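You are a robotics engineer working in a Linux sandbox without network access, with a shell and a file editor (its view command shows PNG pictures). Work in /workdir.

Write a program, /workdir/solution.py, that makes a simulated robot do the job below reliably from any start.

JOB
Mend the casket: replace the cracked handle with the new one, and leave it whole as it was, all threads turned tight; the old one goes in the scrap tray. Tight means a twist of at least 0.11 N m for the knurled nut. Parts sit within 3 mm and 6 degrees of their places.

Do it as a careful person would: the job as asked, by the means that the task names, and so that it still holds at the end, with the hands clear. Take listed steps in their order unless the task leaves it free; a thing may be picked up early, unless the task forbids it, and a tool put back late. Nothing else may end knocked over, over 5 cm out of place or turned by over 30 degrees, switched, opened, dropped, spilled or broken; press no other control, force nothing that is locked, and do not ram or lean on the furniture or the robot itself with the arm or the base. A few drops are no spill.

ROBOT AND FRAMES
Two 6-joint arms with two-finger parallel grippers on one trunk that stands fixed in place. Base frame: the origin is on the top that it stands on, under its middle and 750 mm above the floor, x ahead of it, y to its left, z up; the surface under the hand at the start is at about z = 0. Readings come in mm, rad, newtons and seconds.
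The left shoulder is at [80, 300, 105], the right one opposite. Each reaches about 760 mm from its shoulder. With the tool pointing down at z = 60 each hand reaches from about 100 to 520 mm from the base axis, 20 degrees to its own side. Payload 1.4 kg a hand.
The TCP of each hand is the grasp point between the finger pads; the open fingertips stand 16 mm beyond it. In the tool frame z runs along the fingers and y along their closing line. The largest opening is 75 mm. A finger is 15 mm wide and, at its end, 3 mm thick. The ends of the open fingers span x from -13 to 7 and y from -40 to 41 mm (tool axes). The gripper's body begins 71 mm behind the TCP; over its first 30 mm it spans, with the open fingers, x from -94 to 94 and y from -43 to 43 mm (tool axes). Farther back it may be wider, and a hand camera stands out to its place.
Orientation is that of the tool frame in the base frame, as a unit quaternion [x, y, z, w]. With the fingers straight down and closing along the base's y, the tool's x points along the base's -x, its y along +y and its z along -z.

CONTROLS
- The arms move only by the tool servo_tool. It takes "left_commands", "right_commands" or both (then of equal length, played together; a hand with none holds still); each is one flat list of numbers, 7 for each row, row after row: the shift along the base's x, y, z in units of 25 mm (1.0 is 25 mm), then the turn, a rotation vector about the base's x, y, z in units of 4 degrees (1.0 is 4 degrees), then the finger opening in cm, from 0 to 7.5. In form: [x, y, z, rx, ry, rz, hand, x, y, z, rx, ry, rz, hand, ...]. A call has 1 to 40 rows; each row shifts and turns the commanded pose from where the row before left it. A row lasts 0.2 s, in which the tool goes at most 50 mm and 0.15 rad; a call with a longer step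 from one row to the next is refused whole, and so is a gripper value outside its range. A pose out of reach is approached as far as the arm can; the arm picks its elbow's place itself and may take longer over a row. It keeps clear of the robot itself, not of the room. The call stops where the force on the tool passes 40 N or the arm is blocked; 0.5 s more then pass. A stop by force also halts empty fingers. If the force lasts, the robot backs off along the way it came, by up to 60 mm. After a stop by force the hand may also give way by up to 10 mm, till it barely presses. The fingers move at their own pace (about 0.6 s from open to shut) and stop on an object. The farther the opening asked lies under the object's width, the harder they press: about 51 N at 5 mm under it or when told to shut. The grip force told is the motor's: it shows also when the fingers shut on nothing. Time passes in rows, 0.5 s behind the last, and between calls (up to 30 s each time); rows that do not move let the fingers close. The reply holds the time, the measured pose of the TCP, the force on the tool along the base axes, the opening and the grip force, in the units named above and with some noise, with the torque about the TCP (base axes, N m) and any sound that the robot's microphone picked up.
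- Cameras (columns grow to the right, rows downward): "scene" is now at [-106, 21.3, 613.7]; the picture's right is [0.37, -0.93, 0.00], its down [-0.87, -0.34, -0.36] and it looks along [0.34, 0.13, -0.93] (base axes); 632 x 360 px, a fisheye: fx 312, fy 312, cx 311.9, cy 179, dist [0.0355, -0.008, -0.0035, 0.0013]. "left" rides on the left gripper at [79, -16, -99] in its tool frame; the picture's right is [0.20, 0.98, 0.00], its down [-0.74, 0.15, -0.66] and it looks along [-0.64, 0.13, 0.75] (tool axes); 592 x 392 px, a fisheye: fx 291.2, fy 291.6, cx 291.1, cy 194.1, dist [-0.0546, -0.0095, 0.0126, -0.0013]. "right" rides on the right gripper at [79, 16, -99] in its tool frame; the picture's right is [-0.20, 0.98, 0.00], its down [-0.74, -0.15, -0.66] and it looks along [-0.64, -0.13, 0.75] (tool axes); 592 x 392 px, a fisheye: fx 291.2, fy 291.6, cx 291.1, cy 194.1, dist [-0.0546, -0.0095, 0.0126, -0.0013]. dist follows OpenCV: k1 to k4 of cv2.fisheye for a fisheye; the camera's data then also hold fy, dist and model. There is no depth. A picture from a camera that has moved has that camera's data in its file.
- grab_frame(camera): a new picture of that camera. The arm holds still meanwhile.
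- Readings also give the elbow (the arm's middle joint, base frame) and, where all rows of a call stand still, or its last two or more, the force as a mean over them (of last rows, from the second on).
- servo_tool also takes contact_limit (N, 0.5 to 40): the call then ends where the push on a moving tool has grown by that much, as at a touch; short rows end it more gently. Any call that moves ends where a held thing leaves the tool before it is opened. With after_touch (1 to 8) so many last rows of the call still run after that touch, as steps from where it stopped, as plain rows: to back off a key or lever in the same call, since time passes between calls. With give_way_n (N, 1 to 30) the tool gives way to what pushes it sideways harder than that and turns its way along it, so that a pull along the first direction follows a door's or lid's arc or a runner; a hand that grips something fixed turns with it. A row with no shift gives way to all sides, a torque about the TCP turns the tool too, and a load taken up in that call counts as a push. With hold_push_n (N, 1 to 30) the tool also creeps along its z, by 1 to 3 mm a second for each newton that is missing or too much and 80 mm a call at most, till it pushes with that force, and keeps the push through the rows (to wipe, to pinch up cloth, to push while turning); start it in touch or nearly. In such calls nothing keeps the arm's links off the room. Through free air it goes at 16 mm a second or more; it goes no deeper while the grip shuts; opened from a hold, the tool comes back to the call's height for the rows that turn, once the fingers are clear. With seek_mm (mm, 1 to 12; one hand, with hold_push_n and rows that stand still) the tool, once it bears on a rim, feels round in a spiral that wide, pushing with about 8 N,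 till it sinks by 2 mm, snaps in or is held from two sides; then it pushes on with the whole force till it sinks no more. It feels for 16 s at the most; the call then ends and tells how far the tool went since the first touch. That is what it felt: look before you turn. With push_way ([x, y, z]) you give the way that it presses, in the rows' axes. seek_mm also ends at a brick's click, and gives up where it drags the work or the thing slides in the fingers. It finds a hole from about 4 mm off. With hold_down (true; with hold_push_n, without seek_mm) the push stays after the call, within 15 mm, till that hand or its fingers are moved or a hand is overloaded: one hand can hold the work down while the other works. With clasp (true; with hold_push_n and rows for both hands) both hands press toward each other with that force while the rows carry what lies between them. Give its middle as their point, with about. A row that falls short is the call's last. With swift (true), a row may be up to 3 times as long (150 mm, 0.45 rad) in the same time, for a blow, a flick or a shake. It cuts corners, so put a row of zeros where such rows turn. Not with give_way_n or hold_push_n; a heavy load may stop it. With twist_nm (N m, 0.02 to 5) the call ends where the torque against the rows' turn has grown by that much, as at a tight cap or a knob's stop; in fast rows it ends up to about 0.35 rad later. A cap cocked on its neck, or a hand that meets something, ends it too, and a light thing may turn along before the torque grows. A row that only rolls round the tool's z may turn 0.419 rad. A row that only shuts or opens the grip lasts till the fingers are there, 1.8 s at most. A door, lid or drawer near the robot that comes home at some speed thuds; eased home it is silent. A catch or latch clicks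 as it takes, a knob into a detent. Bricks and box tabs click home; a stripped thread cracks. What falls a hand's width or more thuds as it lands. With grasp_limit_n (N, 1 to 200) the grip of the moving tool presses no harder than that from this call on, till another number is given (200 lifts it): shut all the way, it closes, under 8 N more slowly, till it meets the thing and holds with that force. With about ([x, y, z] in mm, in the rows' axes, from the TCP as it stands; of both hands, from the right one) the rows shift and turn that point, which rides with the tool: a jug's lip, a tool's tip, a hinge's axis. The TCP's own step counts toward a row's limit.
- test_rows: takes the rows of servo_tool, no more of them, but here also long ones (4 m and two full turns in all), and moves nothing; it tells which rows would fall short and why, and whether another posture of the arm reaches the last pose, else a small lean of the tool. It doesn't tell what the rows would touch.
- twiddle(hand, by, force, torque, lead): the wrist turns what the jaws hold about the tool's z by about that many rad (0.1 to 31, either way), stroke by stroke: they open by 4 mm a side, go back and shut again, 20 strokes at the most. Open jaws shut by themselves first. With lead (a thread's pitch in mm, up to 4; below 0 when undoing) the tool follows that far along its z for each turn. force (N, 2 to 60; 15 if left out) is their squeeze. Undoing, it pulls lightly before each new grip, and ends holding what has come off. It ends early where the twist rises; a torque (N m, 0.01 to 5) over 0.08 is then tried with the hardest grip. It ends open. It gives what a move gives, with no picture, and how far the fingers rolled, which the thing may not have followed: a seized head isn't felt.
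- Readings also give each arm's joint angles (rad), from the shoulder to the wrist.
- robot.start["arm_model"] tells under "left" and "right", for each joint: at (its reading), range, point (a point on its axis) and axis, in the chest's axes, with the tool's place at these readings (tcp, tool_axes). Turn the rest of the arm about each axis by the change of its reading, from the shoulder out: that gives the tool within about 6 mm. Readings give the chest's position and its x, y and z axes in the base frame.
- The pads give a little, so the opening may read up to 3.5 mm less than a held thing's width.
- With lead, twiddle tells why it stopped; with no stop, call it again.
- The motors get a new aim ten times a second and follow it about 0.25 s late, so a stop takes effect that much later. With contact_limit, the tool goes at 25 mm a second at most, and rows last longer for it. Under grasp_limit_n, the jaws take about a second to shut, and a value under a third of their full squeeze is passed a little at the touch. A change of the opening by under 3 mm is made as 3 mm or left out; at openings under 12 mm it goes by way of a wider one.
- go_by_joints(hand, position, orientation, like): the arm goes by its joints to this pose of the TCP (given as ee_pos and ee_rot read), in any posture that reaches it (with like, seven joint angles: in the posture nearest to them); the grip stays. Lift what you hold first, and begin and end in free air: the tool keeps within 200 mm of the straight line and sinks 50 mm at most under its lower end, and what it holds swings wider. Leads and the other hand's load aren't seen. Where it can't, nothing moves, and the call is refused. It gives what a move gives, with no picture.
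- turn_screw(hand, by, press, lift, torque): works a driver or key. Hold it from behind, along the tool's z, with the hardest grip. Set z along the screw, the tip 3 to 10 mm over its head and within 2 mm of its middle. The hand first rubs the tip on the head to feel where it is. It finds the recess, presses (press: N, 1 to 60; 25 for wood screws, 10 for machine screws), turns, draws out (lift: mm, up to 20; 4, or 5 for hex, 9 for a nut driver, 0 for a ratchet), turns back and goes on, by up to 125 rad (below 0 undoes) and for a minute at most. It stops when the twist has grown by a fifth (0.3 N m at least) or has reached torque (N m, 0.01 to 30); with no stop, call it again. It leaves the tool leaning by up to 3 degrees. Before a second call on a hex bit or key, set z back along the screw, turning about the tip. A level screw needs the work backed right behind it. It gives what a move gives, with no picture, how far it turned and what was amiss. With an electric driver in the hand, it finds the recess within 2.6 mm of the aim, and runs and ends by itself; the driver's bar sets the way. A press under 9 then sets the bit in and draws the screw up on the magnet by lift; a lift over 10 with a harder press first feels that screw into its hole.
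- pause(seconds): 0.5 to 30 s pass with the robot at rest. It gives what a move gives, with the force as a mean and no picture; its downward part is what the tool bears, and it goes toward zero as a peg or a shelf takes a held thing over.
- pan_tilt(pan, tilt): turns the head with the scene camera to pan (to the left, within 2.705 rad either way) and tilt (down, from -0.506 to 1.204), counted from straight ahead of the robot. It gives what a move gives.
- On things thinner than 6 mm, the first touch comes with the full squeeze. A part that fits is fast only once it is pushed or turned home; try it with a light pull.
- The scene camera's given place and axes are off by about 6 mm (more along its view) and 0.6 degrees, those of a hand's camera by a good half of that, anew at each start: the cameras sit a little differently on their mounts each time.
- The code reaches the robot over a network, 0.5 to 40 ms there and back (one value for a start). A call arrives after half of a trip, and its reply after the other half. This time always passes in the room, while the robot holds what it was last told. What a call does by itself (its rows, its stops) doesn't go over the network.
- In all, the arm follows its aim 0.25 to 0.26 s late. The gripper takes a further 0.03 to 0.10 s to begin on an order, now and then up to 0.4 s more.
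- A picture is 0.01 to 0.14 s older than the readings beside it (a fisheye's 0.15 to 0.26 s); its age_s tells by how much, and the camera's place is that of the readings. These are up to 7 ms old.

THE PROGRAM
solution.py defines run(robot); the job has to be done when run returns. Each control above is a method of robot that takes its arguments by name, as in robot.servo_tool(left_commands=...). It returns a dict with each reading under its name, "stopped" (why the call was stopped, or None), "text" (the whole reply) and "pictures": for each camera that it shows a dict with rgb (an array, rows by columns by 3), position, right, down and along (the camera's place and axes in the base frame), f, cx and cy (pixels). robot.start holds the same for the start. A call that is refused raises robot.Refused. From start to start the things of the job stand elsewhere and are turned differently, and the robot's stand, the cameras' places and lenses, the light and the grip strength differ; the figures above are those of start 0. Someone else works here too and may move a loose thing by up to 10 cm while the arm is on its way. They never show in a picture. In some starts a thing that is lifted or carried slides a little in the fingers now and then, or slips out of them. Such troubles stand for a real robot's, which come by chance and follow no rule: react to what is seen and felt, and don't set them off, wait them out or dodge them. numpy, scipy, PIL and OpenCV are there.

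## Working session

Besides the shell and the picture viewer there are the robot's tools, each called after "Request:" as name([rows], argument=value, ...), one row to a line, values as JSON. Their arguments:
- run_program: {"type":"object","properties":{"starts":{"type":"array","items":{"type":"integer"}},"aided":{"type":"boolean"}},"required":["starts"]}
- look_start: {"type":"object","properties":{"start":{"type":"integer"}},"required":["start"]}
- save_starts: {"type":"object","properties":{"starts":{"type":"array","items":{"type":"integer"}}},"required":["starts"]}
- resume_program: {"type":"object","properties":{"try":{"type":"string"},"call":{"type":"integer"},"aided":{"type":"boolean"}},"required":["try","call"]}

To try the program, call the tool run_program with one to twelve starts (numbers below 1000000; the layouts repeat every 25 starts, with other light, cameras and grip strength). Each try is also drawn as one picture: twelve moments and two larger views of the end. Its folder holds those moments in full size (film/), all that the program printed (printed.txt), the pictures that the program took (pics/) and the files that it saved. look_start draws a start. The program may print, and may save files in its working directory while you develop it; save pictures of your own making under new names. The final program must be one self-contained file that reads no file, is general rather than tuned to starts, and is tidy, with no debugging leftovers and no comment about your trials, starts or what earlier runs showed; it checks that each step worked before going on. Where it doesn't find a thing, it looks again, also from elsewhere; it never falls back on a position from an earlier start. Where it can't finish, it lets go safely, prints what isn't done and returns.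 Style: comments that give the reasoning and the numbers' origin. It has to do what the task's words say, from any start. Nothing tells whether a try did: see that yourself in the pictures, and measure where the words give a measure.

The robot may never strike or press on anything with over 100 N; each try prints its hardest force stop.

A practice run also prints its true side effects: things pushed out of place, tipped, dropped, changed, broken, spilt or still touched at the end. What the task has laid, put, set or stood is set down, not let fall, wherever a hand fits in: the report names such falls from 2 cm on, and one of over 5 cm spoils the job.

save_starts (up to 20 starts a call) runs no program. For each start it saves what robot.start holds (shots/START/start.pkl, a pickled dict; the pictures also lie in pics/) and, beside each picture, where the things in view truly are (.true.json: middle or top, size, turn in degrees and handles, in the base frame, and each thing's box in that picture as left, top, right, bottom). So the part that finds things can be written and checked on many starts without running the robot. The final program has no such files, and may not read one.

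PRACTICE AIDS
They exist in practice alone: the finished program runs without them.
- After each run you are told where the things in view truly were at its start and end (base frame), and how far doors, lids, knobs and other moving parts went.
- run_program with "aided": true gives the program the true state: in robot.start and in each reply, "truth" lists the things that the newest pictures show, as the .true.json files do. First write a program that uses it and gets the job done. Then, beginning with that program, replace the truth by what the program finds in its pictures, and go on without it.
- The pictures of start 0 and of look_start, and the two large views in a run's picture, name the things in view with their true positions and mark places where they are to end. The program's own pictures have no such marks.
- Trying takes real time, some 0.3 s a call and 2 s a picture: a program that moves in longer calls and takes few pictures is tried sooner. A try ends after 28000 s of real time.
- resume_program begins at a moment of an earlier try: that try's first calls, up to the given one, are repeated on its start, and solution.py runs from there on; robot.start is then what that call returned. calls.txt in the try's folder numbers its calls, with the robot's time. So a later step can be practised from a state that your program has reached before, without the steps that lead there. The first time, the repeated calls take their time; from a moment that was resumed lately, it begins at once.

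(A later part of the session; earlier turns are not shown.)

```bash
cd /workdir; cat src/a_base.py src/b_arm.py
```

```text
"""Mends the casket: nuts and collars off, cracked handle into the tray, new handle on, collars and nuts back.

The arms are soft and their readings are some millimetres and degrees off, while the parts fit their studs to within
a millimetre. So the fine work is steered by the hand's camera: the seam round the lid tells where the hand is over
the casket, and the same picture tells how a part lies in the fingers. Every step checks its own result. If that is
wrong, the hand lays down what it holds and the step begins again from a fresh look.

Lengths are in mm and angles in rad. A frame is (x, y, yaw) on the bench; the casket's x runs through its two studs.
"""

import collections
import contextlib
import itertools

import cv2
import numpy as np
from scipy.spatial.transform import Rotation

# The things' shapes, measured in the cameras' pictures. Heights count from the bench.
CASKET = (112.0, 60.0)        # half length and half width
LID = 62.0                    # height of the lid's top
STITCH = (104.0, 52.0, 7.0)   # half sides and corner radius of the seam round the lid
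STUD_X, STUD_TOP = 80.0, 84.0
SHANK = 70.0                  # below its thread a stud is plain, with a ledge that can hold up a part
PITCH = 1.0                   # mm a turn, right-handed
THREAD = 6.0                  # turns from a nut's seat to where it rests loose on the stud's tip
TRAY = (112.5, 40.0, 26.0)    # half length, half width and height
HANDLE = (93.9, 11.9)         # half length and half width
TAB = 5.0                     # thickness of a handle's flat ends
# Middle line of a handle's bow: distance from its middle, height, half width, half thickness.
BOW = np.array([[0, 28, 9, 7], [15, 27, 9, 7], [30, 23.5, 9, 6.5], [40, 19, 9, 6], [48, 13, 9, 5], [61, 3, 9, 2.5]])
BOW_WIDTH = 17.0              # as the fingers read it: 18 when they are upright, 16 when tilted

# How the hands work.
PINCH = 11.0      # things are held this far beyond the TCP, 5 mm short of the fingertips
OPEN = 75.0       # the widest opening, at which the fingers hide least
AJAR = 38.0       # an opening that leaves 6 mm to each side of a nut or a collar
HOVER = 112.0     # height of the pinch at which the fingertips clear a handle on the lid by 10 mm
CRUISE = 125.0    # the same for a handle in the fingers, whose ends hang 28 mm lower, and the studs
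OUTLOOK = 135.0   # from this height the hand's camera takes in the whole lid, or the tray
GRIP = 30         # N on a nut: the pads slip round it at 0.011 N m for each N, so at three times "tight"
TRIES = 4         # goes at a step

UP = np.array([0.0, 0.0, 1.0])
TURN = 2 * np.pi


class Trouble(Exception):
    """Something is not as the step at hand needs it."""


# ---------------------------------------------------------------- geometry

def spin(axis, angle):
    """Rotation matrix about a unit axis."""
    x, y, z = axis
    cross = np.array([[0, -z, y], [z, 0, -x], [-y, x, 0]])
    return np.eye(3) + np.sin(angle) * cross + (1 - np.cos(angle)) * cross @ cross


def rotvec(matrix):
    """The rotation vector of a rotation matrix."""
    return Rotation.from_matrix(matrix).as_rotvec()


def turned(vector):
    """The rotation matrix of a rotation vector."""
    return Rotation.from_rotvec(vector).as_matrix()


def wrap(angle):
    """The same direction, within half a turn of zero."""
    return (angle + np.pi) % TURN - np.pi


def align(angle):
    """The least turn that lines up two things whose ends are alike and whose yaws differ by angle."""
    return wrap(2 * angle) / 2


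def heading(axes):
    """The yaw of a thing with these axes."""
    return np.arctan2(axes[1, 0], axes[0, 0])


def tool_axes(yaw, lean=0.0, tilt=0.0):
    """Fingers down and the camera facing along yaw; the tips lean that way and tilt to the left of it."""
    return spin(UP, yaw) @ spin((0, 1, 0), -lean) @ spin((1, 0, 0), tilt) @ np.diag([-1.0, 1.0, -1.0])


def tool_angles(axes, near):
    """The inverse of tool_axes, with the yaw that is nearest to a given one."""
    yaw, pitch, tilt = Rotation.from_matrix(axes @ np.diag([-1.0, 1.0, -1.0])).as_euler("ZYX")
    return near + wrap(yaw - near), -pitch, tilt


def place(frame, points):
    """Points of a thing that lies at a frame, in the base frame."""
    return np.asarray(points, float) @ spin(UP, frame[2]).T + [frame[0], frame[1], 0]


def local(frame, points):
    """The inverse of place."""
    return (np.asarray(points, float) - [frame[0], frame[1], 0]) @ spin(UP, frame[2])


def box_distance(xy, a, b, r=0.0):
    """Signed distance from the rounded rectangle with half sides a and b."""
    d = np.abs(xy[..., :2]) - [a - r, b - r]
    return np.linalg.norm(np.maximum(d, 0), axis=-1) + np.minimum(d.max(-1), 0) - r


def circle(radius, z, count, x=0.0):
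    """Points and tangents of a level circle, anticlockwise."""
    angle = (np.arange(count) + 0.5) * TURN / count
    c, s = np.cos(angle), np.sin(angle)
    return np.c_[x + radius * c, radius * s, 0 * c + z], np.c_[-s, c, 0 * c]


def polyline(corners, z, step):
    """Points and tangents along level straight edges, keeping half a step off the corners."""
    points, tangents = [], []
    corners = np.c_[corners, np.full(len(corners), z)]
    for a, b in zip(corners, corners[1:]):
        count = max(round(np.linalg.norm(b - a) / step), 1)
        points += [a + (b - a) * (k + 0.5) / count for k in range(count)]
        tangents += [(b - a) / np.linalg.norm(b - a)] * count
    return np.array(points), np.array(tangents)


def rectangle(a, b, z, step):
    """Points and tangents round a level rectangle with half sides a and b, anticlockwise."""
    return polyline([(a, -b), (a, b), (-a, b), (-a, -b), (a, -b)], z, step)


def silhouette(points, tangents, eye):
    """The outline of a prism with this top: where the eye sees a wall from outside, it runs along the wall's foot."""
    facing = ((eye - points) * np.cross(tangents, UP)).sum(1) > 0
    return np.c_[points[:, :2], np.where(facing, 0, points[:, 2])], tangents


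def join(*outlines):
    """Several outlines as one."""
    return tuple(np.vstack(each) for each in zip(*outlines))


def bow(x):
    """Height, half width and half thickness of a handle's bow at x from its middle."""
    return [np.interp(np.abs(x), BOW[:, 0], column) for column in BOW[:, 1:].T]


# ---------------------------------------------------------------- pictures

class View:
    """One fisheye picture, with the pose that its camera is believed to have."""

    def __init__(self, picture):
        self.rgb = picture["rgb"].astype(np.float32)
        self.focal = np.array([picture["f"], picture["fy"]])
        self.centre = np.array([picture["cx"], picture["cy"]])
        self.dist = np.array(picture["dist"])
        self.pos = np.array(picture["position"], float)
        axes = np.array([picture["right"], picture["down"], picture["along"]]).T
        self.axes = Rotation.from_matrix(axes).as_matrix()
        # Hue as log(red / green) and log(green / blue): free of shade, and of the colour cast once the
        # grey bench is taken as neutral.
        logs = np.log(cv2.GaussianBlur(self.rgb, (0, 0), 0.7) + 6)
        hue = logs[..., :2] - logs[..., 1:]
        grey = (np.abs(hue).max(2) < 0.17) & (self.rgb[..., 1] > 70)
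        self.red, self.yellow = np.moveaxis(hue - (np.median(hue[grey], 0) if grey.any() else 0), 2, 0)
        self.light = logs[..., 1] - (np.median(logs[..., 1][grey]) if grey.any() else 4.8)
        # 1 where the picture shows the room: the lens ends 1.12 rad off its axis.
        radius = np.linalg.norm(np.indices(self.light.shape)[::-1].transpose(1, 2, 0) - self.centre, axis=2)
        self.clear = (radius < 1.12 * self.stretch(1.12) * self.focal[0]).astype(np.float32)

    def share(self, colour):
        """How surely each pixel has the colour, 0 to 1. The ramps end short of the things' own (red, yellow) hues."""
        def ramp(value, low, high):
            return np.clip((value - low) / (high - low), 0, 1).astype(np.float32)

        red, yellow = self.red, self.yellow
        if colour == "green":     # the casket: -0.15 to -0.29, 0.13
            return ramp(yellow - red, 0.1, 0.22) * ramp(red, -0.02, -0.08)
        if colour == "tan":       # the new handle: 0.40, 0.55
            return ramp(np.minimum(red / 0.4, yellow / 0.55), 0.15, 0.85)
        if colour == "red":       # the tray: 0.8, 0.1
            return ramp(red - yellow, 0.1, 0.6)
        if colour == "brass":     # the nuts: 0.2, over 0.6
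            return ramp(yellow - np.abs(red), 0.2, 0.45) * ramp(red, -0.08, 0.02)
        # the cracked handle: 0.19, 0.18 and half as bright as the bench
        return ramp(np.minimum(red, yellow), 0.04, 0.12) * ramp(red, 0.5, 0.35) * ramp(self.light, -0.15, -0.4)

    def stretch(self, angle):
        """The factor by which OpenCV's fisheye model stretches an angle off the axis."""
        return np.polyval([*self.dist[::-1], 1.0], angle * angle)

    def pixels(self, points):
        """Where points of the base frame appear in the picture."""
        p = (np.asarray(points, float) - self.pos) @ self.axes
        radius = np.hypot(p[..., 0], p[..., 1]) + 1e-9
        angle = np.minimum(np.arctan2(radius, p[..., 2]), 1.4)   # the lens formula folds over farther out
        return p[..., :2] * (angle * self.stretch(angle) / radius)[..., None] * self.focal + self.centre

    def rays(self, pixels):
        """Unit rays in the camera's own axes."""
        m = (np.asarray(pixels, float) - self.centre) / self.focal
        radius = np.hypot(m[..., 0], m[..., 1]) + 1e-9
        angle = radius
        for _ in range(8):
            angle = radius / self.stretch(angle)
        return np.concatenate([m * (np.sin(angle) / radius)[..., None], np.cos(angle)[..., None]], -1)

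    def hit(self, rays, z):
        """Where the rays meet the level plane at height z (far away if they don't)."""
        d = rays @ self.axes.T
        return self.pos + d * ((z - self.pos[2]) / np.minimum(d[..., 2], -1e-3))[..., None]


def sample(image, pixels):
    """Interpolated values of an image at an array of pixels; zero outside it."""
    shape = pixels.shape[:-1]
    flat = pixels.reshape(-1, 2).astype(np.float32)
    grid = np.resize(flat, (len(flat) // 256 + 1, 256, 2))   # remap takes no side longer than 32767
    values = cv2.remap(image, grid[..., 0], grid[..., 1], cv2.INTER_LINEAR)
    return values.reshape(-1, *image.shape[2:])[:len(flat)].reshape(shape + image.shape[2:])


def peak(profiles, offsets):
    """Offset and height of each row's highest value, refined by a parabola."""
    rows = np.arange(len(profiles))
    i = np.clip(profiles.argmax(1), 1, len(offsets) - 2)
    a, b, c = (profiles[rows, i + k] for k in (-1, 0, 1))
    shift = np.clip(0.5 * (a - c) / np.minimum(a - 2 * b + c, -1e-6), -1, 1)
    return offsets[i] + shift * (offsets[1] - offsets[0]), b


def robust_fit(residuals, mean, cov, start, scale, rounds=3):
    """Gauss-Newton with Cauchy weights and a Gaussian prior; gives the estimate and its covariance."""
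    info = np.linalg.inv(cov)
    steps = 1e-3 * np.sqrt(np.diag(cov))
    x = np.array(start, float)
    for _ in range(rounds):
        r = residuals(x)
        jac = np.array([(residuals(x + h * e) - r) / h for h, e in zip(steps, np.eye(len(x)))]).T
        weight = 1 / (scale ** 2 + r ** 2)
        total = jac.T @ (weight[:, None] * jac) + info
        x -= np.linalg.solve(total, jac.T @ (weight * r) + info @ (x - mean))
    return x, np.linalg.inv(total)


def search(view, image, inside, outside, centre, span, yaws, cell=3.0):
    """Tries a shape at every place within span of centre; gives the best frame and its score.

    The score is the image's mean at the inside points less that at the outside ones.
    """
    points = np.vstack([inside, outside])
    weights = np.r_[np.full(len(inside), 1 / len(inside)), np.full(len(outside), -1 / max(len(outside), 1))]
    rim = int(np.linalg.norm(points[:, :2], axis=1).max() / cell) + 1
    nx, ny = (2 * (np.ones(2) * span // cell) + 1).astype(int)
    grid = np.mgrid[-rim:nx + rim, -rim:ny + rim].transpose(1, 2, 0) - [nx // 2, ny // 2]
    grid = grid * cell + centre[:2]
    maps = {z: sample(image, view.pixels(np.dstack([grid, np.full(grid.shape[:2], z)]))) for z in set(points[:, 2])}
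    best = (None, -1.0)
    for yaw in yaws:
        score = np.zeros((nx, ny), np.float32)
        cells = np.round(place((0, 0, yaw), points)[:, :2] / cell).astype(int) + rim
        for (i, j), z, weight in zip(cells, points[:, 2], weights):
            score += np.float32(weight) * maps[z][i:i + nx, j:j + ny]
        i, j = np.unravel_index(score.argmax(), score.shape)
        if score[i, j] > best[1]:
            best = (np.r_[grid[i + rim, j + rim], yaw], float(score[i, j]))
    return best


def fit_outline(view, image, outline, start, spread, reaches, floor):
    """Moves outline(x) -> (points, tangents) onto the image's edges; x is expected within spread of start.

    The image is to fall outward across the outline (a colour image: to change), by more than floor for each
    pixel; each round looks one of the reaches (pixels) to both sides. Gives x and, for each point, whether such an
    edge lies on it and whether the point is in sight at all.
    """
    x = np.array(start, float)
    for reach in reaches:
        points, tangents = outline(x)
        edge = view.pixels(points)
        along = view.pixels(points + 0.01 * tangents) - edge
        normal = along[:, ::-1] * [-1, 1] / (np.linalg.norm(along, axis=1)[:, None] + 1e-12)
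        offsets = np.arange(-reach, reach + 0.1, 0.5)
        slopes = np.gradient(sample(image, edge[:, None] + offsets[:, None] * normal[:, None]), 0.5, axis=1)
        shift, slope = peak(-slopes if image.ndim == 2 else np.linalg.norm(slopes, axis=2), offsets)
        shown = sample(view.clear, edge) > 0.99
        good = (sample(view.clear, edge + (shift + 1)[:, None] * normal) > 0.99) & shown
        good &= (slope > floor) & (np.abs(shift) < reach - 0.25)
        seen = edge + shift[:, None] * normal

        def residuals(x):
            return ((seen - view.pixels(outline(x)[0])) * normal).sum(1) * good

        x, _ = robust_fit(residuals, np.array(start, float), np.diag(spread) ** 2, x, reach / 8)
    return x, good & (np.abs(residuals(x)) < 0.8), shown


# ---------------------------------------------------------------- the arms

class Arm:
    """One arm, steered joint by joint through the poses that servo_tool takes.

    A joint rests anywhere within a friction band round its aim, so the aim is put ahead of the wanted
    angle by that band. The true angles are the read ones plus offsets that the pictures tell.
    A pose is (x, y, z, yaw, lean, tilt): the pinch point, and the angles of tool_axes.
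    """

    JOINTS = [0, 1, 3, 4, 5, 6]                       # the third of the seven listed joints is a dummy
    BAND = np.array([6, 18, 17, 12, 12, 16]) * 1e-3   # how far each joint typically lags behind a slow aim
< truncated 57 characters >, 0]) * 1e-3   # from well over the band down to nothing

    def __init__(self, robot, side):
        self.robot, self.side = robot, side
        start = robot.start
        model = start["arm_model"][side]
        chest, axes = np.array(start["chest position"]), np.array(start["chest axes"]).T
        self.zero = np.array(model["at"])[self.JOINTS]
        self.low, self.high = np.array(model["range"])[self.JOINTS].T
        self.points = np.array(model["point"])[self.JOINTS] @ axes.T + chest
        self.hinges = np.array(model["axis"])[self.JOINTS] @ axes.T
        self.hinges /= np.linalg.norm(self.hinges, axis=1)[:, None]
        self.zero_pos = axes @ model["tcp"] + chest
        self.zero_axes = Rotation.from_matrix(axes @ np.array(model["tool_axes"]).T).as_matrix()
        self.offsets = np.zeros(6)
        self.band = np.array([-self.BAND, self.BAND])   # going down and up; they change with the posture
        self.drift = np.array([0.004, 0.004, 0.003])    # rad: where the shaken wrist comes to rest beside its aim
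        self.eye = None                                 # the camera's place and axes in the tool frame
        self.tracker = Tracker(self)
        self.read(start)
        self.aim = self.q.copy()
        self.opening = OPEN

    def forward(self, q, ahead=0.0):
        """The point that far ahead of the TCP, the tool's axes and the Jacobian at these joint angles."""
        turn, shift = np.eye(3), np.zeros(3)
        hinges, points = [], []
        for hinge, point, angle in zip(self.hinges, self.points, q - self.zero):
            hinges.append(turn @ hinge)
            points.append(turn @ point + shift)
            step = spin(hinge, angle)
            shift = shift + turn @ (point - step @ point)
            turn = turn @ step
        axes = turn @ self.zero_axes
        pos = turn @ self.zero_pos + shift + ahead * axes[:, 2]
        hinges = np.array(hinges)
        return pos, axes, np.vstack([np.cross(hinges, pos - points).T, hinges.T])

    def bearing(self, point):
        """The direction in which a point lies from the arm's foot."""
        return np.arctan2(point[1] - self.points[0, 1], point[0] - self.points[0, 0])

    def angles(self, pose, near=None):
        """The joint readings at which the tool truly has this pose, or None."""
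        if near is None:
            bearing = self.bearing(pose)
            near = np.r_[-bearing, self.zero[1:5], pose[3] - bearing]
        q, axes = near + self.offsets, tool_axes(*pose[3:])
        scale = np.array([1, 1, 1, 200, 200, 200])   # a turn counts like a shift at 200 mm
        for _ in range(20):
            p, a, jac = self.forward(q, PINCH)
            error = np.r_[pose[:3] - p, rotvec(axes @ a.T)] * scale
            if np.linalg.norm(error) < 0.02:
                return q - self.offsets
            jac = jac * scale[:, None]
            step = np.linalg.solve(jac.T @ jac + 4 * np.eye(6), jac.T @ error)
            q += step * min(1, 0.5 / np.abs(step).max())
        return None

    def room(self, pose):
        """How far the nearest joint is from its end in this pose (rad); below zero if out of reach."""
        q = self.angles(np.array(pose, float))
        return -1.0 if q is None else min((q - self.low).min(), (self.high - q).min())

    def read(self, reply):
        """Takes in a reply. The angles come rounded to 0.1 degrees, so the finer TCP reading refines them."""
        self.reply = reply
        q = np.array(reply[self.side + "_joint angles"])[self.JOINTS]
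        pos, axes, jac = self.forward(q)
        turn = Rotation.from_quat(reply[self.side + "_ee_rot"]).as_matrix() @ axes.T
        weight = np.r_[[1 / 0.1] * 3, [1 / 6e-4] * 9]
        error = np.r_[reply[self.side + "_ee_pos"] - pos, rotvec(turn), np.zeros(6)]
        system = np.vstack([jac, np.eye(6)])
        self.q = q + np.linalg.lstsq(system * weight[:, None], error * weight, rcond=None)[0]
        self.width = reply[self.side + "_gripper_width"]
        self.force = np.array(reply[self.side + "_ft_force"])
        self.moment = np.array(reply[self.side + "_moment"])

    def frame(self):
        """Where the pinch point truly is and how the tool is turned, as far as is known."""
        return self.forward(self.q + self.offsets, PINCH)[:2]

    def pose(self):
        """The same as a pose."""
        point, axes = self.frame()
        return np.r_[point, tool_angles(axes, self.bearing(point))]

    def rows(self, aims):
        """The rows that lead the robot from the present aim through these, in its units of 25 mm, 4 degrees and cm."""
        pos, axes, _ = self.forward(self.aim)
        rows = []
        for aim in aims:
            p, a, _ = self.forward(aim)
            rows += [*(p - pos) / 25, *np.degrees(rotvec(a @ axes.T)) / 4, self.opening / 10]
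            pos, axes = p, a
        return {self.side + "_commands": [float(v) for v in rows]}

    def send(self, aims, opening=None, **options):
        """Plays joint aims as rows. The first row after a lag may be long, hence swift."""
        self.opening = self.opening if opening is None else opening
        aims = np.clip(aims, self.low + 0.03, self.high - 0.03)   # nearer to its end, a joint upsets the others
        for k in range(0, len(aims), 40):
            reply = self.robot.servo_tool(**self.rows(aims[k:k + 40]), swift=True, **options)
            self.read(reply)
            self.aim = aims[:k + 40][-1]
            if reply["stopped"] or "out of reach" in reply["text"]:
                self.anchor()
                raise Trouble(f"the {self.side} arm was stopped: {reply['stopped'] or 'out of reach'}")

    def anchor(self):
        """Gives the robot the present pose outright, which moves the joints by 2 mrad at the most.

        Rows are relative and nothing tells where the robot's aim lies: after a stop it is unknown, and
        otherwise it strays by up to 1 mrad a call.
        """
        self.aim = self.q.copy()
        pos, axes, _ = self.forward(self.aim)
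        with contextlib.suppress(self.robot.Refused):   # even then the readings lead each move to its goal
            self.read(self.robot.go_by_joints(hand=self.side, position=pos.tolist(),
                                              orientation=Rotation.from_matrix(axes).as_quat().tolist(),
                                              like=self.reply[self.side + "_joint angles"]))

    def clear(self, above, pose):
        """Whether the robot lets the arm come down to a pose, and its aim lead it, without meeting itself."""
        q = self.angles(pose)
        down, up = self.band + [[-0.015], [0.015]]
        aims = [q + [0, up[1], elbow[2], wrist[3], 0, 0] for elbow in (down, up) for wrist in (down, up)]
        return "short" not in self.robot.test_rows(**self.rows([self.angles(above), *aims]))["text"]

    def path(self, start, end, step, turn):
        """Joint angles along the straight way between two poses, at most step and turn apart, eased in and out."""
        size = max(np.linalg.norm(end[:3] - start[:3]) / step, np.linalg.norm(end[3:] - start[3:]) / turn)
        count = int(np.ceil(size + min(size, 1)))
        speed = np.minimum(np.minimum(np.arange(1, count + 1), np.arange(count, 0, -1)), 2.0)
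        path, q = [], None
        for t in np.cumsum(speed) / speed.sum():
            q = self.angles(start + t * (end - start), q)
            if q is None:
                raise Trouble(f"the {self.side} arm has no way to {np.round(end[:3])}")
            path.append(np.clip(q, self.low + 0.03, self.high - 0.03))
        return path

    def lead(self, path):
        """The aims that drag the joints along a path of angles."""
        aims, at, lead = [], self.q.copy(), np.clip(self.aim - self.q, *self.band)
        for q in path:
            moves = np.abs(q - at) > 1.2e-3
            lead = np.where(moves, np.where(q < at, *self.band), lead)
            at = np.where(moves, q, at)
            aims.append(at + lead)
        # The wrist follows 0.1 s (half a row) later than the big joints, so it is sent that much earlier,
        # but not in the row before it starts: there the fingers may still have to open or shut.
        aims, steps = np.array(aims), np.diff([self.q, *path, path[-1]], axis=0)
        aims[:, 3:] += 0.48 * steps[1:, 3:] * steps[:-1].any(1)[:, None]
        return aims

    def follow(self, path, opening=None):
        """Goes along a path in free air, and learns from how the joints end how wide their bands are here."""
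        way = path[-1] - [self.q, *path][max(len(path) - 3, 0)]
        way[5] = 0   # the roll is still creeping when a call ends
        self.send(self.lead(path), opening)
        for band, sign in zip(self.band, (-1, 1)):
            lag = sign * np.clip(sign * (self.aim - self.q), 0.003, 0.04)
            band += 0.5 * (lag - band) * (sign * way > 0.012)

    def move(self, *poses, opening=None, step=36.0, turn=0.11):
        """Goes through the poses on straight ways; the steps stay a quarter under the robot's limits for a row."""
        path, start = [], self.pose()
        for pose in np.array(poses, float):
            path += self.path(start, pose, step, turn)
            start = pose
        if path:
            self.follow(path, opening)

    def grip(self, opening, force=200):
        """Opens or shuts the fingers where they are; the jolt would set off a joint that is still being pushed."""
        self.send([self.slack()] * 2, opening, grasp_limit_n=force)

    def settle(self, pose, within=2.5, height=1.2, tries=3):
        """Edges all joints on until the tool is within a degree and so many mm of the pose.

        The shoulder alone then mends the height.
        """
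        for _ in range(tries):
            p, a, jac = self.forward(self.q + self.offsets, PINCH)
            error, turn = pose[:3] - p, rotvec(tool_axes(*pose[3:]) @ a.T)
            if np.linalg.norm(turn) < 0.016 and np.linalg.norm(error[:2]) < within:
                break
            step = np.linalg.solve(jac, np.r_[error, turn])
            step /= max(1, np.abs(step).max() / 0.05)
            lead, band = self.aim - self.q, np.where(step < 0, *self.band)
            ahead = band * np.clip(lead / band, 0.9, 2.0)   # a joint that has stuck is pushed harder
            self.send([self.q + np.where(np.abs(step) > 1.5e-3, step + ahead, np.clip(lead, *0.7 * self.band))] * 2)
        for _ in range(3):
            high = self.frame()[0][2] - pose[2]
            if abs(high) > height:
                self.sink(high)

    def slack(self):
        """The aims at which no joint is about to move."""
        return self.q + self.band.mean(0)

    def nudge(self, point, shift, turn, free):
        """Shifts a point that rides with the tool sideways, and turns it about the vertical, by the wrist alone.

        Pushed slowly, a joint sticks and then jumps by up to 3 mm at the fingertips. Shaken ever more gently
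        it comes to rest within 0.3 mm of the aim, but for a steady drift that is learnt while the tool is free.
        """
        pinch, start = self.frame()
        rider, goal, drift = start.T @ (point - pinch), point + shift, self.drift
        self.anchor()
        big = self.slack()[:3]
        for k in range(4):
            pinch, axes, jac = self.forward(self.q + self.offsets, PINCH)
            error = np.r_[(goal - pinch - axes @ rider)[:2], STUD_X * (turn - rotvec(axes @ start.T)[2])]
            note("nudge", k, error, "drift", drift * 1e3)  #D
            if k and np.linalg.norm(error) < 0.35:
                break
            moves = jac[:3, 3:] + np.cross(jac[3:, 3:].T, axes @ rider).T
            wrist = self.q[3:] + np.linalg.solve(np.vstack([moves[:2], STUD_X * jac[5, 3:]]), error)
            self.send([np.r_[big, wrist - drift + swing] for swing in self.DITHER])
            drift = np.clip(drift + 0.7 * (self.q[3:] - wrist), -0.03, 0.03)
        if free:
            self.drift = drift

    def descent(self, point):
        """How a point that rides with the tool moves for each radian that the shoulder lowers the arm."""
        pinch, _, jac = self.forward(self.q + self.offsets, PINCH)
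        return jac[:3, 1] + np.cross(jac[3:, 1], point - pinch)

    def sink(self, depth, point=None):
        """Lowers the pinch point or another (below 0: lifts it) by the shoulder alone; gives how far it went.

        The shoulder is about level with the lid, so this way is nearly vertical, while the other joints stay
        held by their friction. At 80 N m a radian, whatever is met gets a push of 4 to 7 N.
        """
        pinch, axes = self.frame()
        point = pinch if point is None else point
        rider, lever = axes.T @ (point - pinch), -self.descent(point)[2]
        sign, band = np.sign(depth), abs(self.band[int(depth > 0), 1])
        most = max(2 * band, 0.02) + 0.01 if depth > 0 else 0.06   # at rest it may stick twice as hard
        aims = np.tile(self.slack(), (int(abs(depth) / 2) + 2, 1))
        aims[:, 1] = self.q[1] + sign * band + np.linspace(0, depth / lever, len(aims))
        for _ in range(6):
            self.send(aims)
            pinch, axes = self.frame()
            went, lag = (point - pinch - axes @ rider)[2], sign * (self.aim[1] - self.q[1])
            note("sink", round(depth, 1), round(went, 1), "lag", round(lag * 1e3), "band", round(band * 1e3))  #D
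            if sign * (depth - went) < 0.8 or lag > most - 0.002:
                break
            aims = aims[-1:]
            aims[0, 1] = self.q[1] + sign * min(lag + 0.006, most)
        return went

    def look(self):
        """A picture from the hand's camera, placed by the joint angles. The wrist needs a moment to come to rest."""
        self.read(self.robot.pause(seconds=0.5))
        view = View(self.robot.grab_frame(camera=self.side)["pictures"][self.side])
        self.mount(view, self.offsets)
        self.mask(view)
        return view

    def mount(self, view, offsets):
        """Puts a view's camera where it would be with these joint offsets."""
        pos, axes, _ = self.forward(self.q + offsets)
        view.pos, view.axes = pos + axes @ self.eye[0], axes @ self.eye[1]

    def fingers(self, opening):
        """Points all over each finger, from the pinch point in the tool's axes."""
        corners = FINGER + [0, opening / 2, -PINCH]
        cloud = corners[:, None, None] + np.linspace(0, 1, 6)[:, None] * (corners - corners[:, None])[:, :, None]
        return [cloud.reshape(-1, 3) * [1, sign, 1] for sign in (-1, 1)]

    def mask(self, view):
        """Marks what the fingers and, from row 300 on, the palm hide."""
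        point, axes = self.frame()
        for finger in self.fingers(self.width):
            hull = cv2.convexHull(view.pixels(finger @ axes.T + point).round().astype(np.int32))
            cv2.fillConvexPoly(view.clear, hull, 0)
        view.clear[300:] = 0
        view.clear = cv2.erode(view.clear, np.ones((5, 5)))
```

```bash
cd /workdir; cat src/c_vis.py src/y_run.txt
```

```text
# ---------------------------------------------------------------- the hand's camera and the fingers

# Corners of a finger's outline in the tool frame (x, distance out from the pad, z), triangulated from
# pictures at several openings, and the edges between them: (from, to, which finger, samples).
FINGER = np.array([[-52.99, 2.45, -38.0], [-6.61, -0.41, 13.59], [5.53, 0.49, 16.41], [6.16, 3.01, 13.5],
                   [6.36, 7.5, -12.37], [6.35, 22.92, -49.31], [6.6, 25.97, -61.4], [-45.0, 24.33, -62.7],
                   [4.26, 25.04, -68.0]])
FINGER_EDGES = [(0, 1, -1, 20), (1, 2, -1, 2), (2, 3, -1, 1), (3, 4, -1, 8), (4, 5, -1, 14), (5, 6, -1, 2),
                (6, 7, -1, 8), (8, 5, 1, 6), (5, 4, 1, 12), (4, 3, 1, 8), (3, 2, 1, 1), (2, 1, 1, 3), (1, 0, 1, 14)]


def find_eye(view, side, reply):
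    """The camera's place and axes in the tool frame, from the outline of the open fingers; None if unsure."""
    mirror = 1 if side == "left" else -1
    tool = Rotation.from_quat(reply[side + "_ee_rot"]).as_matrix()
    view.pos, view.axes = tool.T @ (view.pos - reply[side + "_ee_pos"]), tool.T @ view.axes
    half = [0, reply[side + "_gripper_width"] / 2, 0]
    points, tangents = [], []
    for a, b, finger, count in FINGER_EDGES:
        flip = [1, finger * mirror, 1]
        for t in np.arange(1, count + 1) / (count + 1):
            points.append((FINGER[a] + t * (FINGER[b] - FINGER[a]) + half) * flip)
            tangents.append((FINGER[b] - FINGER[a]) * flip * mirror)
    points, tangents = np.array(points), np.array(tangents)
    dark = -cv2.GaussianBlur(view.rgb.mean(2), (0, 0), 0.7)

    def outline(x):
        """The fingers as the camera would see them if it were shifted by x[:3] and turned by x[3:]."""
        return (points - x[:3] - view.pos) @ turned(x[3:]) + view.pos, tangents

    # The mount is off by up to about 10 mm: first try a grid of shifts for dark fingers on a lighter ground.
    # Where the ground is dark too no edge shows, so a good half of the outline has to do.
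    along = view.pixels(points + 0.01 * tangents) - view.pixels(points)
    normal = along[:, ::-1] * [-1, 1] / np.linalg.norm(along, axis=1)[:, None]
    shifts = np.mgrid[-12:13:1.5, -8:9:1.0, -12:13:1.5].reshape(3, -1).T
    edge = view.pixels(points - shifts[:, None])
    contrast = np.clip(sample(dark, edge - 2 * normal) - sample(dark, edge + 2 * normal), -15, 15).sum(1)
    x, on, _ = fit_outline(view, dark, outline, np.r_[shifts[contrast.argmax()], 0, 0, 0],
                           [3.5, 2.5, 3.5, 0.004, 0.004, 0.004], (5, 3, 2.5), 6)
    return (view.pos + x[:3], turned(x[3:]) @ view.axes) if on.mean() > 0.55 else None


# ---------------------------------------------------------------- the lid's stitches

def stitches(view):
    """Pixels on thin cream lines, their normals, and whether there is green to both sides."""
    smooth = cv2.GaussianBlur(np.log(view.rgb @ np.float32([0.7, 0.3, 0]) + 20), (0, 0), 1.0)
    gy, gx = np.gradient(smooth)
    xx, yy = cv2.Sobel(smooth, -1, 2, 0, ksize=1), cv2.Sobel(smooth, -1, 0, 2, ksize=1)
    xy = np.gradient(gx, axis=0)
    curve = (xx + yy) / 2 - np.hypot((xx - yy) / 2, xy)
    angle = 0.5 * np.arctan2(2 * xy, xx - yy) + np.pi / 2
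    normal = np.dstack([np.cos(angle), np.sin(angle)])
    shift = normal * (-(gx * normal[..., 0] + gy * normal[..., 1]) / np.minimum(curve, -1e-6))[..., None]
    # A crest curves down sharply across the line, and its top lies within the pixel.
    crest = (curve < -0.025) & (np.abs(shift).max(2) < 0.55)
    pixels, normal = np.argwhere(crest)[:, ::-1] + shift[crest], normal[crest]
    colours = cv2.GaussianBlur(view.rgb, (0, 0), 0.7)
    sides = pixels + np.array([-3.2, 3.2])[:, None, None] * normal
    # Thread adds much red, less green and little blue; the gleam on the lid's edge adds all three alike.
    r, g, b = (sample(colours, pixels) - sample(colours, sides).mean(0)).T
    cream = (r > 8) & (g > 0.35 * r) & (b < 0.78 * r)
    green = sample(view.share("green"), sides).min(0) > 0.3
    return pixels[cream], normal[cream], green[cream]


class Tracker:
    """Kalman filter for the casket's frame (x, y, yaw) and an arm's joint offsets, fed by the lid's seam."""

    def __init__(self, arm):
        self.arm, self.last = arm, None
        self.state = np.zeros(9)
        # The hand is off by "2 to 6 degrees", and most of that lies in the wrist.
        self.cov = np.diag([1, 1, 1, 0.012, 0.02, 0.025, 0.05, 0.04, 0.04]) ** 2

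    @property
    def casket(self):
        """The casket's frame."""
        return self.state[:3]

    def guess(self, casket):
        """Forgets where the casket was, in favour of a rough new place."""
        self.state[:3] = casket
        self.cov[:3], self.cov[:, :3] = 0, 0
        self.cov[:3, :3] = np.diag([22, 22, 0.1]) ** 2

    def update(self, view):
        """Takes in a picture; False if it doesn't show the lid about where it should be."""
        arm, seam = self.arm, stitches(view)
        # Sag changes the offsets a little with posture for good, and play by some 2.5 mrad for the moment.
        sag = 0 if self.last is None else 3e-4 + 0.002 * np.linalg.norm(arm.q - self.last)
        for pushed in (0.3, 3, 25):   # mm: the casket is light and creeps, or may have been moved
            cov = self.cov + np.diag([pushed, pushed, pushed / 150] + [sag] * 6) ** 2
            prior = cov + np.diag([0] * 3 + [0.0025] * 6) ** 2
            x, post, fits = self.fit(view, seam, self.state, prior)
            if fits:
                gain = cov @ np.linalg.inv(prior)
                self.state = self.state + gain @ (x - self.state)
                self.cov = cov + gain @ (post - prior) @ gain.T
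                self.last, arm.offsets = arm.q, x[3:]
                break
        arm.mount(view, arm.offsets)
        return fits

    def fit(self, view, seam, mean, prior):
        """The casket's frame and the arm's offsets that lay the stitches on the seam, and whether they do."""
        arm, (pixels, normal, green) = self.arm, seam
        rays = view.rays(pixels[:, None] + [[0, 0], [1, 0], [0, 1]])

        def on_lid(x, rays):
            """Where the rays meet the lid, in the casket's frame, if x is the state."""
            arm.mount(view, x[3:])
            return local(x, view.hit(rays, LID))

        x = mean.copy()
        if np.trace(prior[:2, :2]) > 100:   # a coarse search first, so that the fit starts on the right lines
            arm.mount(view, x[3:])
            image = np.zeros(view.light.shape, np.float32)
            image[tuple(np.clip(pixels[green].round().astype(int), 0, np.array(image.shape[::-1]) - 1).T[::-1])] = 1
            image = cv2.GaussianBlur(cv2.dilate(image, np.ones((7, 7))), (0, 0), 2)
            x[:3], _ = search(view, image, rectangle(*STITCH[:2], LID, 6)[0], np.zeros((0, 3)), x, 44,
                              x[2] + np.arange(-0.15, 0.16, 0.03), 2.0)
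        for gate, scale in ((14, 4), (8, 2), (4, 1), (2, 0.5), (1.2, 0.5)):   # pixels
            d = box_distance(on_lid(x, rays), *STITCH)
            slope = d[:, 1:] - d[:, :1]
            size = np.linalg.norm(slope, axis=1) + 1e-9   # mm for each pixel
            keep = (np.abs(d[:, 0]) < gate * size) & (np.abs((slope * normal).sum(1)) > 0.8 * size) & (size < 3)
            keep &= green | (gate < 5)
            x, post = robust_fit(lambda x: box_distance(on_lid(x, rays[keep, 0]), *STITCH) / size[keep],
                                 mean, prior, x, scale)
        # The seam in sight is 300 to 800 pixels long. A right fit leaves few stitches over, and its surprise, a
        # chi square of nine unknowns, passes 30 less than once in a thousand times.
        strays = green & (np.abs(d[:, 0]) > 2 * size) & (d[:, 0] < 4)
        surprise = (x - mean) @ np.linalg.solve(prior, x - mean)
        self.quality = keep.sum(), strays.sum(), surprise, np.sqrt(prior[0, 0])  #D
        return x, post, keep.sum() > 200 and strays.sum() < 0.2 * keep.sum() and surprise < 30


# ---------------------------------------------------------------- the handles, the tray and the casket from afar

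FITS = 0.6   # share of an outline that has to be found: a wrong pose meets one flank or one end at the most


def spot(view, thing, centre, span, level=0.0):
    """Looks for a thing within span of centre; gives its frame, good to some 10 mm, or None.

    Points well inside its outline are to have its colour, and points 8 to 10 mm outside are not. In full view that
    would score 1; less is asked, since parts on the casket and in the tray, shade and the fingers all take some off.
    """
    if thing == "casket":
        colour, need = "green", 0.45
        inside = np.vstack([rectangle(*STITCH[:2], LID, 20)[0], rectangle(70, 30, LID, 25)[0]])
        outside = np.vstack([rectangle(122, 70, z, 25)[0] for z in (0, LID)])
    elif thing == "tray":
        colour, need = "red", 0.35
        inside = np.vstack([rectangle(106, 34, TRAY[2], 15)[0], rectangle(80, 10, TRAY[2], 25)[0]])
        outside = np.vstack([rectangle(120, 48, z, 20)[0] for z in (0, TRAY[2])])
    else:
        colour, need = ("tan" if thing == "new handle" else "brown"), 0.5
        x = np.r_[-90.0:91:7.5, -90, 90]
        line = np.c_[x, 0 * x, np.round(bow(x)[0] / 6) * 6 + level]
        inside = np.vstack([line + [0, y, 0] for y in (-4, 4)])
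        beyond = [[x, y, level + 6] for x in (-108, -101, 101, 108) for y in (-6, -2, 2, 6)]
        outside = np.vstack([line + [0, y, 0] for y in (-21, 21)] + [beyond])
    image = (view.share(colour) - 0.35) * view.clear   # what is hidden speaks neither for a place nor against it
    yaws = np.radians(np.arange(0, 180, 4))
    frame, score = search(view, image, inside, outside, np.array(centre, float), span, yaws)
    spot.score = score  #D
    return frame if score > need else None


def handle_outline(view, origin, axes):
    """What the camera sees of a handle's edges: round its ends, the holes and the bow's flanks."""
    eye = (view.pos - origin) @ axes
    a, b = HANDLE
    points, tangents = polyline([(63, -b), (a, -b), (a, b), (63, b)], TAB, 2.5)   # the bow leaves the flat ends at 63
    points, tangents = silhouette(*join((points, tangents), (points * [-1, -1, 1], tangents * [-1, -1, 1])), eye)
    for hole, round_it in (circle(3.9, TAB, 16, x) for x in (-STUD_X, STUD_X)):
        points, tangents = join((points, tangents), (hole, -round_it))
    x = np.arange(-36.0, 37, 4)
    z, width, depth = bow(x)
    middle = np.c_[x, 0 * x, z]
    along = np.gradient(middle, axis=0)
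    across = np.cross(along, middle - eye)
    oval = np.c_[depth, width, depth]
    flank = across * oval ** 2 / np.linalg.norm(across * oval, axis=1)[:, None]
    points, tangents = join((points, tangents), (middle + flank, -along), (middle - flank, along))
    return points @ axes.T + origin, tangents @ axes.T


def fit_handle(view, origin, axes, spread, reaches, pivot=np.zeros(3)):
    """The new handle's pose near (origin, axes), and the share of its visible outline that was found.

    The spread is that of its shifts, and of its turns about the pivot.
    """
    def pose(x):
        """The handle shifted by x[:3] and turned by x[3:], in its own axes."""
        return origin + axes @ (x[:3] + pivot - turned(x[3:]) @ pivot), axes @ turned(x[3:])

    def outline(x):
        return handle_outline(view, *pose(x))

    # Red less blue is about 120 on the tan leather and near 0 on the bench and the lid alike. It doesn't tell
    # leather from a brass stud in the hole, so the last pixels are settled by all colours.
    colours = cv2.GaussianBlur(view.rgb, (0, 0), 0.6)
    x, _, _ = fit_outline(view, colours[..., 0] - colours[..., 2], outline, np.zeros(6), spread, reaches, 5)
    x, on, shown = fit_outline(view, colours, outline, x, spread, (2.5, 2), 7)
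    return *pose(x), on.sum() / max(shown.sum(), 70)   # half of the outline counts as due, however much is hidden


def fit_tray(view, frame):
    """The tray's frame near a first guess, and the shares of its sides and of its better end that were found."""
    rim, along = silhouette(*rectangle(*TRAY, 4), local(frame, view.pos))
    side, end = np.abs(rim[:, 0]) < TRAY[0] - 8, np.abs(rim[:, 1]) < TRAY[1] - 8   # clear of the round corners

    def outline(x):
        return place(x, rim) + x[3] * UP, along @ spin(UP, x[2]).T

    x, on, shown = fit_outline(view, view.share("red"), outline, np.r_[frame, 0], [8, 8, 0.05, 1], (20, 10, 5, 3), 0.05)
    ends = [on[each].sum() / max(shown[each].sum(), 10) for each in (end & (rim[:, 0] < 0), end & (rim[:, 0] > 0))]
    return x[:3], on[side].sum() / max(shown[side].sum(), 40), max(ends)


def measure(view, thing, centre, level):
    """The frame and level of the tray or a handle that lies within 130 mm of centre at about that level, or None."""
    frame = spot(view, thing, centre, 130, level)
    if frame is None or thing == "cracked handle":   # which only has to fit the open fingers and the tray
        return None if frame is None else np.r_[frame, level]
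    # On the lid, a handle may well be propped up by a stud.
    spread = [5, 5, 8, 0.05, 0.1, 0.05] if level else [5, 5, 2.5, 0.01, 0.01, 0.05]
    fits = []
    for shift in (0, -12, 12, -24, 24):   # the search is least sure lengthwise
        start = np.r_[place(frame, [shift, 0, 0])[:2], frame[2]]
        if thing == "tray":
            found, *shares = fit_tray(view, start)
            fits.append((min(shares), *found, 0.0))
        else:
            origin, axes, share = fit_handle(view, np.r_[start[:2], level], spin(UP, start[2]), spread, (12, 6, 3))
            fits.append((share, *origin[:2], heading(axes), origin[2]))
    share, *found = max(fits)
    note("measure", thing, level, round(spot.score, 2), round(share, 2), np.array(found))  #D
    return np.array(found) if share > FITS else None


# ---------------------------------------------------------------- the nuts and collars

def find_discs(view, disc, guess, span, need):
    """Looks for nuts or for collars that lie level at the height of guess, within span of it.

    Their tops mirror whatever is above, so brass or not is all that is asked of their colour: they are even rings
    that end in an edge outward and inward. A flawless ring would score 1, a real one in free view scores about 0.6,
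    and between the fingers about 0.4. Gives the middles of their undersides, the best first.
    """
    cell, rim = 0.5, 30   # the picture is laid flat on a grid of half a mm, with 15 mm to spare all round
    half = int(span / cell)
    grid = np.mgrid[-half - rim:half + rim + 1, -half - rim:half + rim + 1, :1][..., 0].transpose(1, 2, 0) * cell
    pixels = view.pixels(grid + guess + disc.height * UP)
    colours = cv2.GaussianBlur(np.log(sample(view.rgb, pixels) + 20), (0, 0), 0.6)
    clear, brass = sample(view.clear, pixels), sample(view.share("brass"), pixels)

    def at(image, radius, angle):
        """For every middle on the grid, the image's value at this point of a ring round it."""
        i, j = (rim + round(radius * f(angle) / cell) for f in (np.cos, np.sin))
        return image[i:i + 2 * half + 1, j:j + 2 * half + 1]

    def differ(a, b):
        """How unlike two colours are, 0 to 1; a third brighter or darker is a clear edge."""
        return np.tanh(np.linalg.norm(a - b, axis=2) / 0.3)

    score, angles = 0, (np.arange(32) + 0.5) * np.pi / 16
    for radius, outward in ((disc.face, 0.75), (disc.bore, -0.75)):
        for angle in angles:
            beyond, edge, within = (at(colours, radius + k * outward, angle) for k in (1, -1, -3))
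            score += at(clear, radius + outward, angle) * (differ(beyond, edge) - differ(edge, within)) / 64
    suits = (np.mean([at(brass, 8, angle) for angle in angles], 0) > 0.28) == (disc.kind == "nut")
    tops = suits & (score > need) & (score == cv2.dilate(score, np.ones((41, 41))))
    find_discs.score = np.sort(score[tops])[::-1][:5] if tops.any() else score.max()  #D
    steps, places = np.arange(-1, 2) * cell, []
    for i, j in sorted(np.argwhere(tops[1:-1, 1:-1]) + 1, key=lambda ij: -score[tuple(ij)]):
        fine = peak(np.array([score[i - 1:i + 2, j], score[i, j - 1:j + 2]]), steps)[0]
        places.append(guess + np.r_[(np.array([i, j]) - half) * cell + fine, 0])
    return places


def run(robot):
    """Does the job, or as much of it as can be done, and leaves the hands empty and clear."""
    job = Job(robot)
    steps = job.steps()
    while steps and job.attempt(*steps[0][1:]):
        steps.pop(0)
    try:
        job.clear_hands()
    except (Trouble, robot.Refused) as trouble:
        print(f"Trouble in clearing the hands: {trouble}")
    print("Not done: " + ", ".join(step[0] for step in steps) if steps else "The casket is mended.")
```

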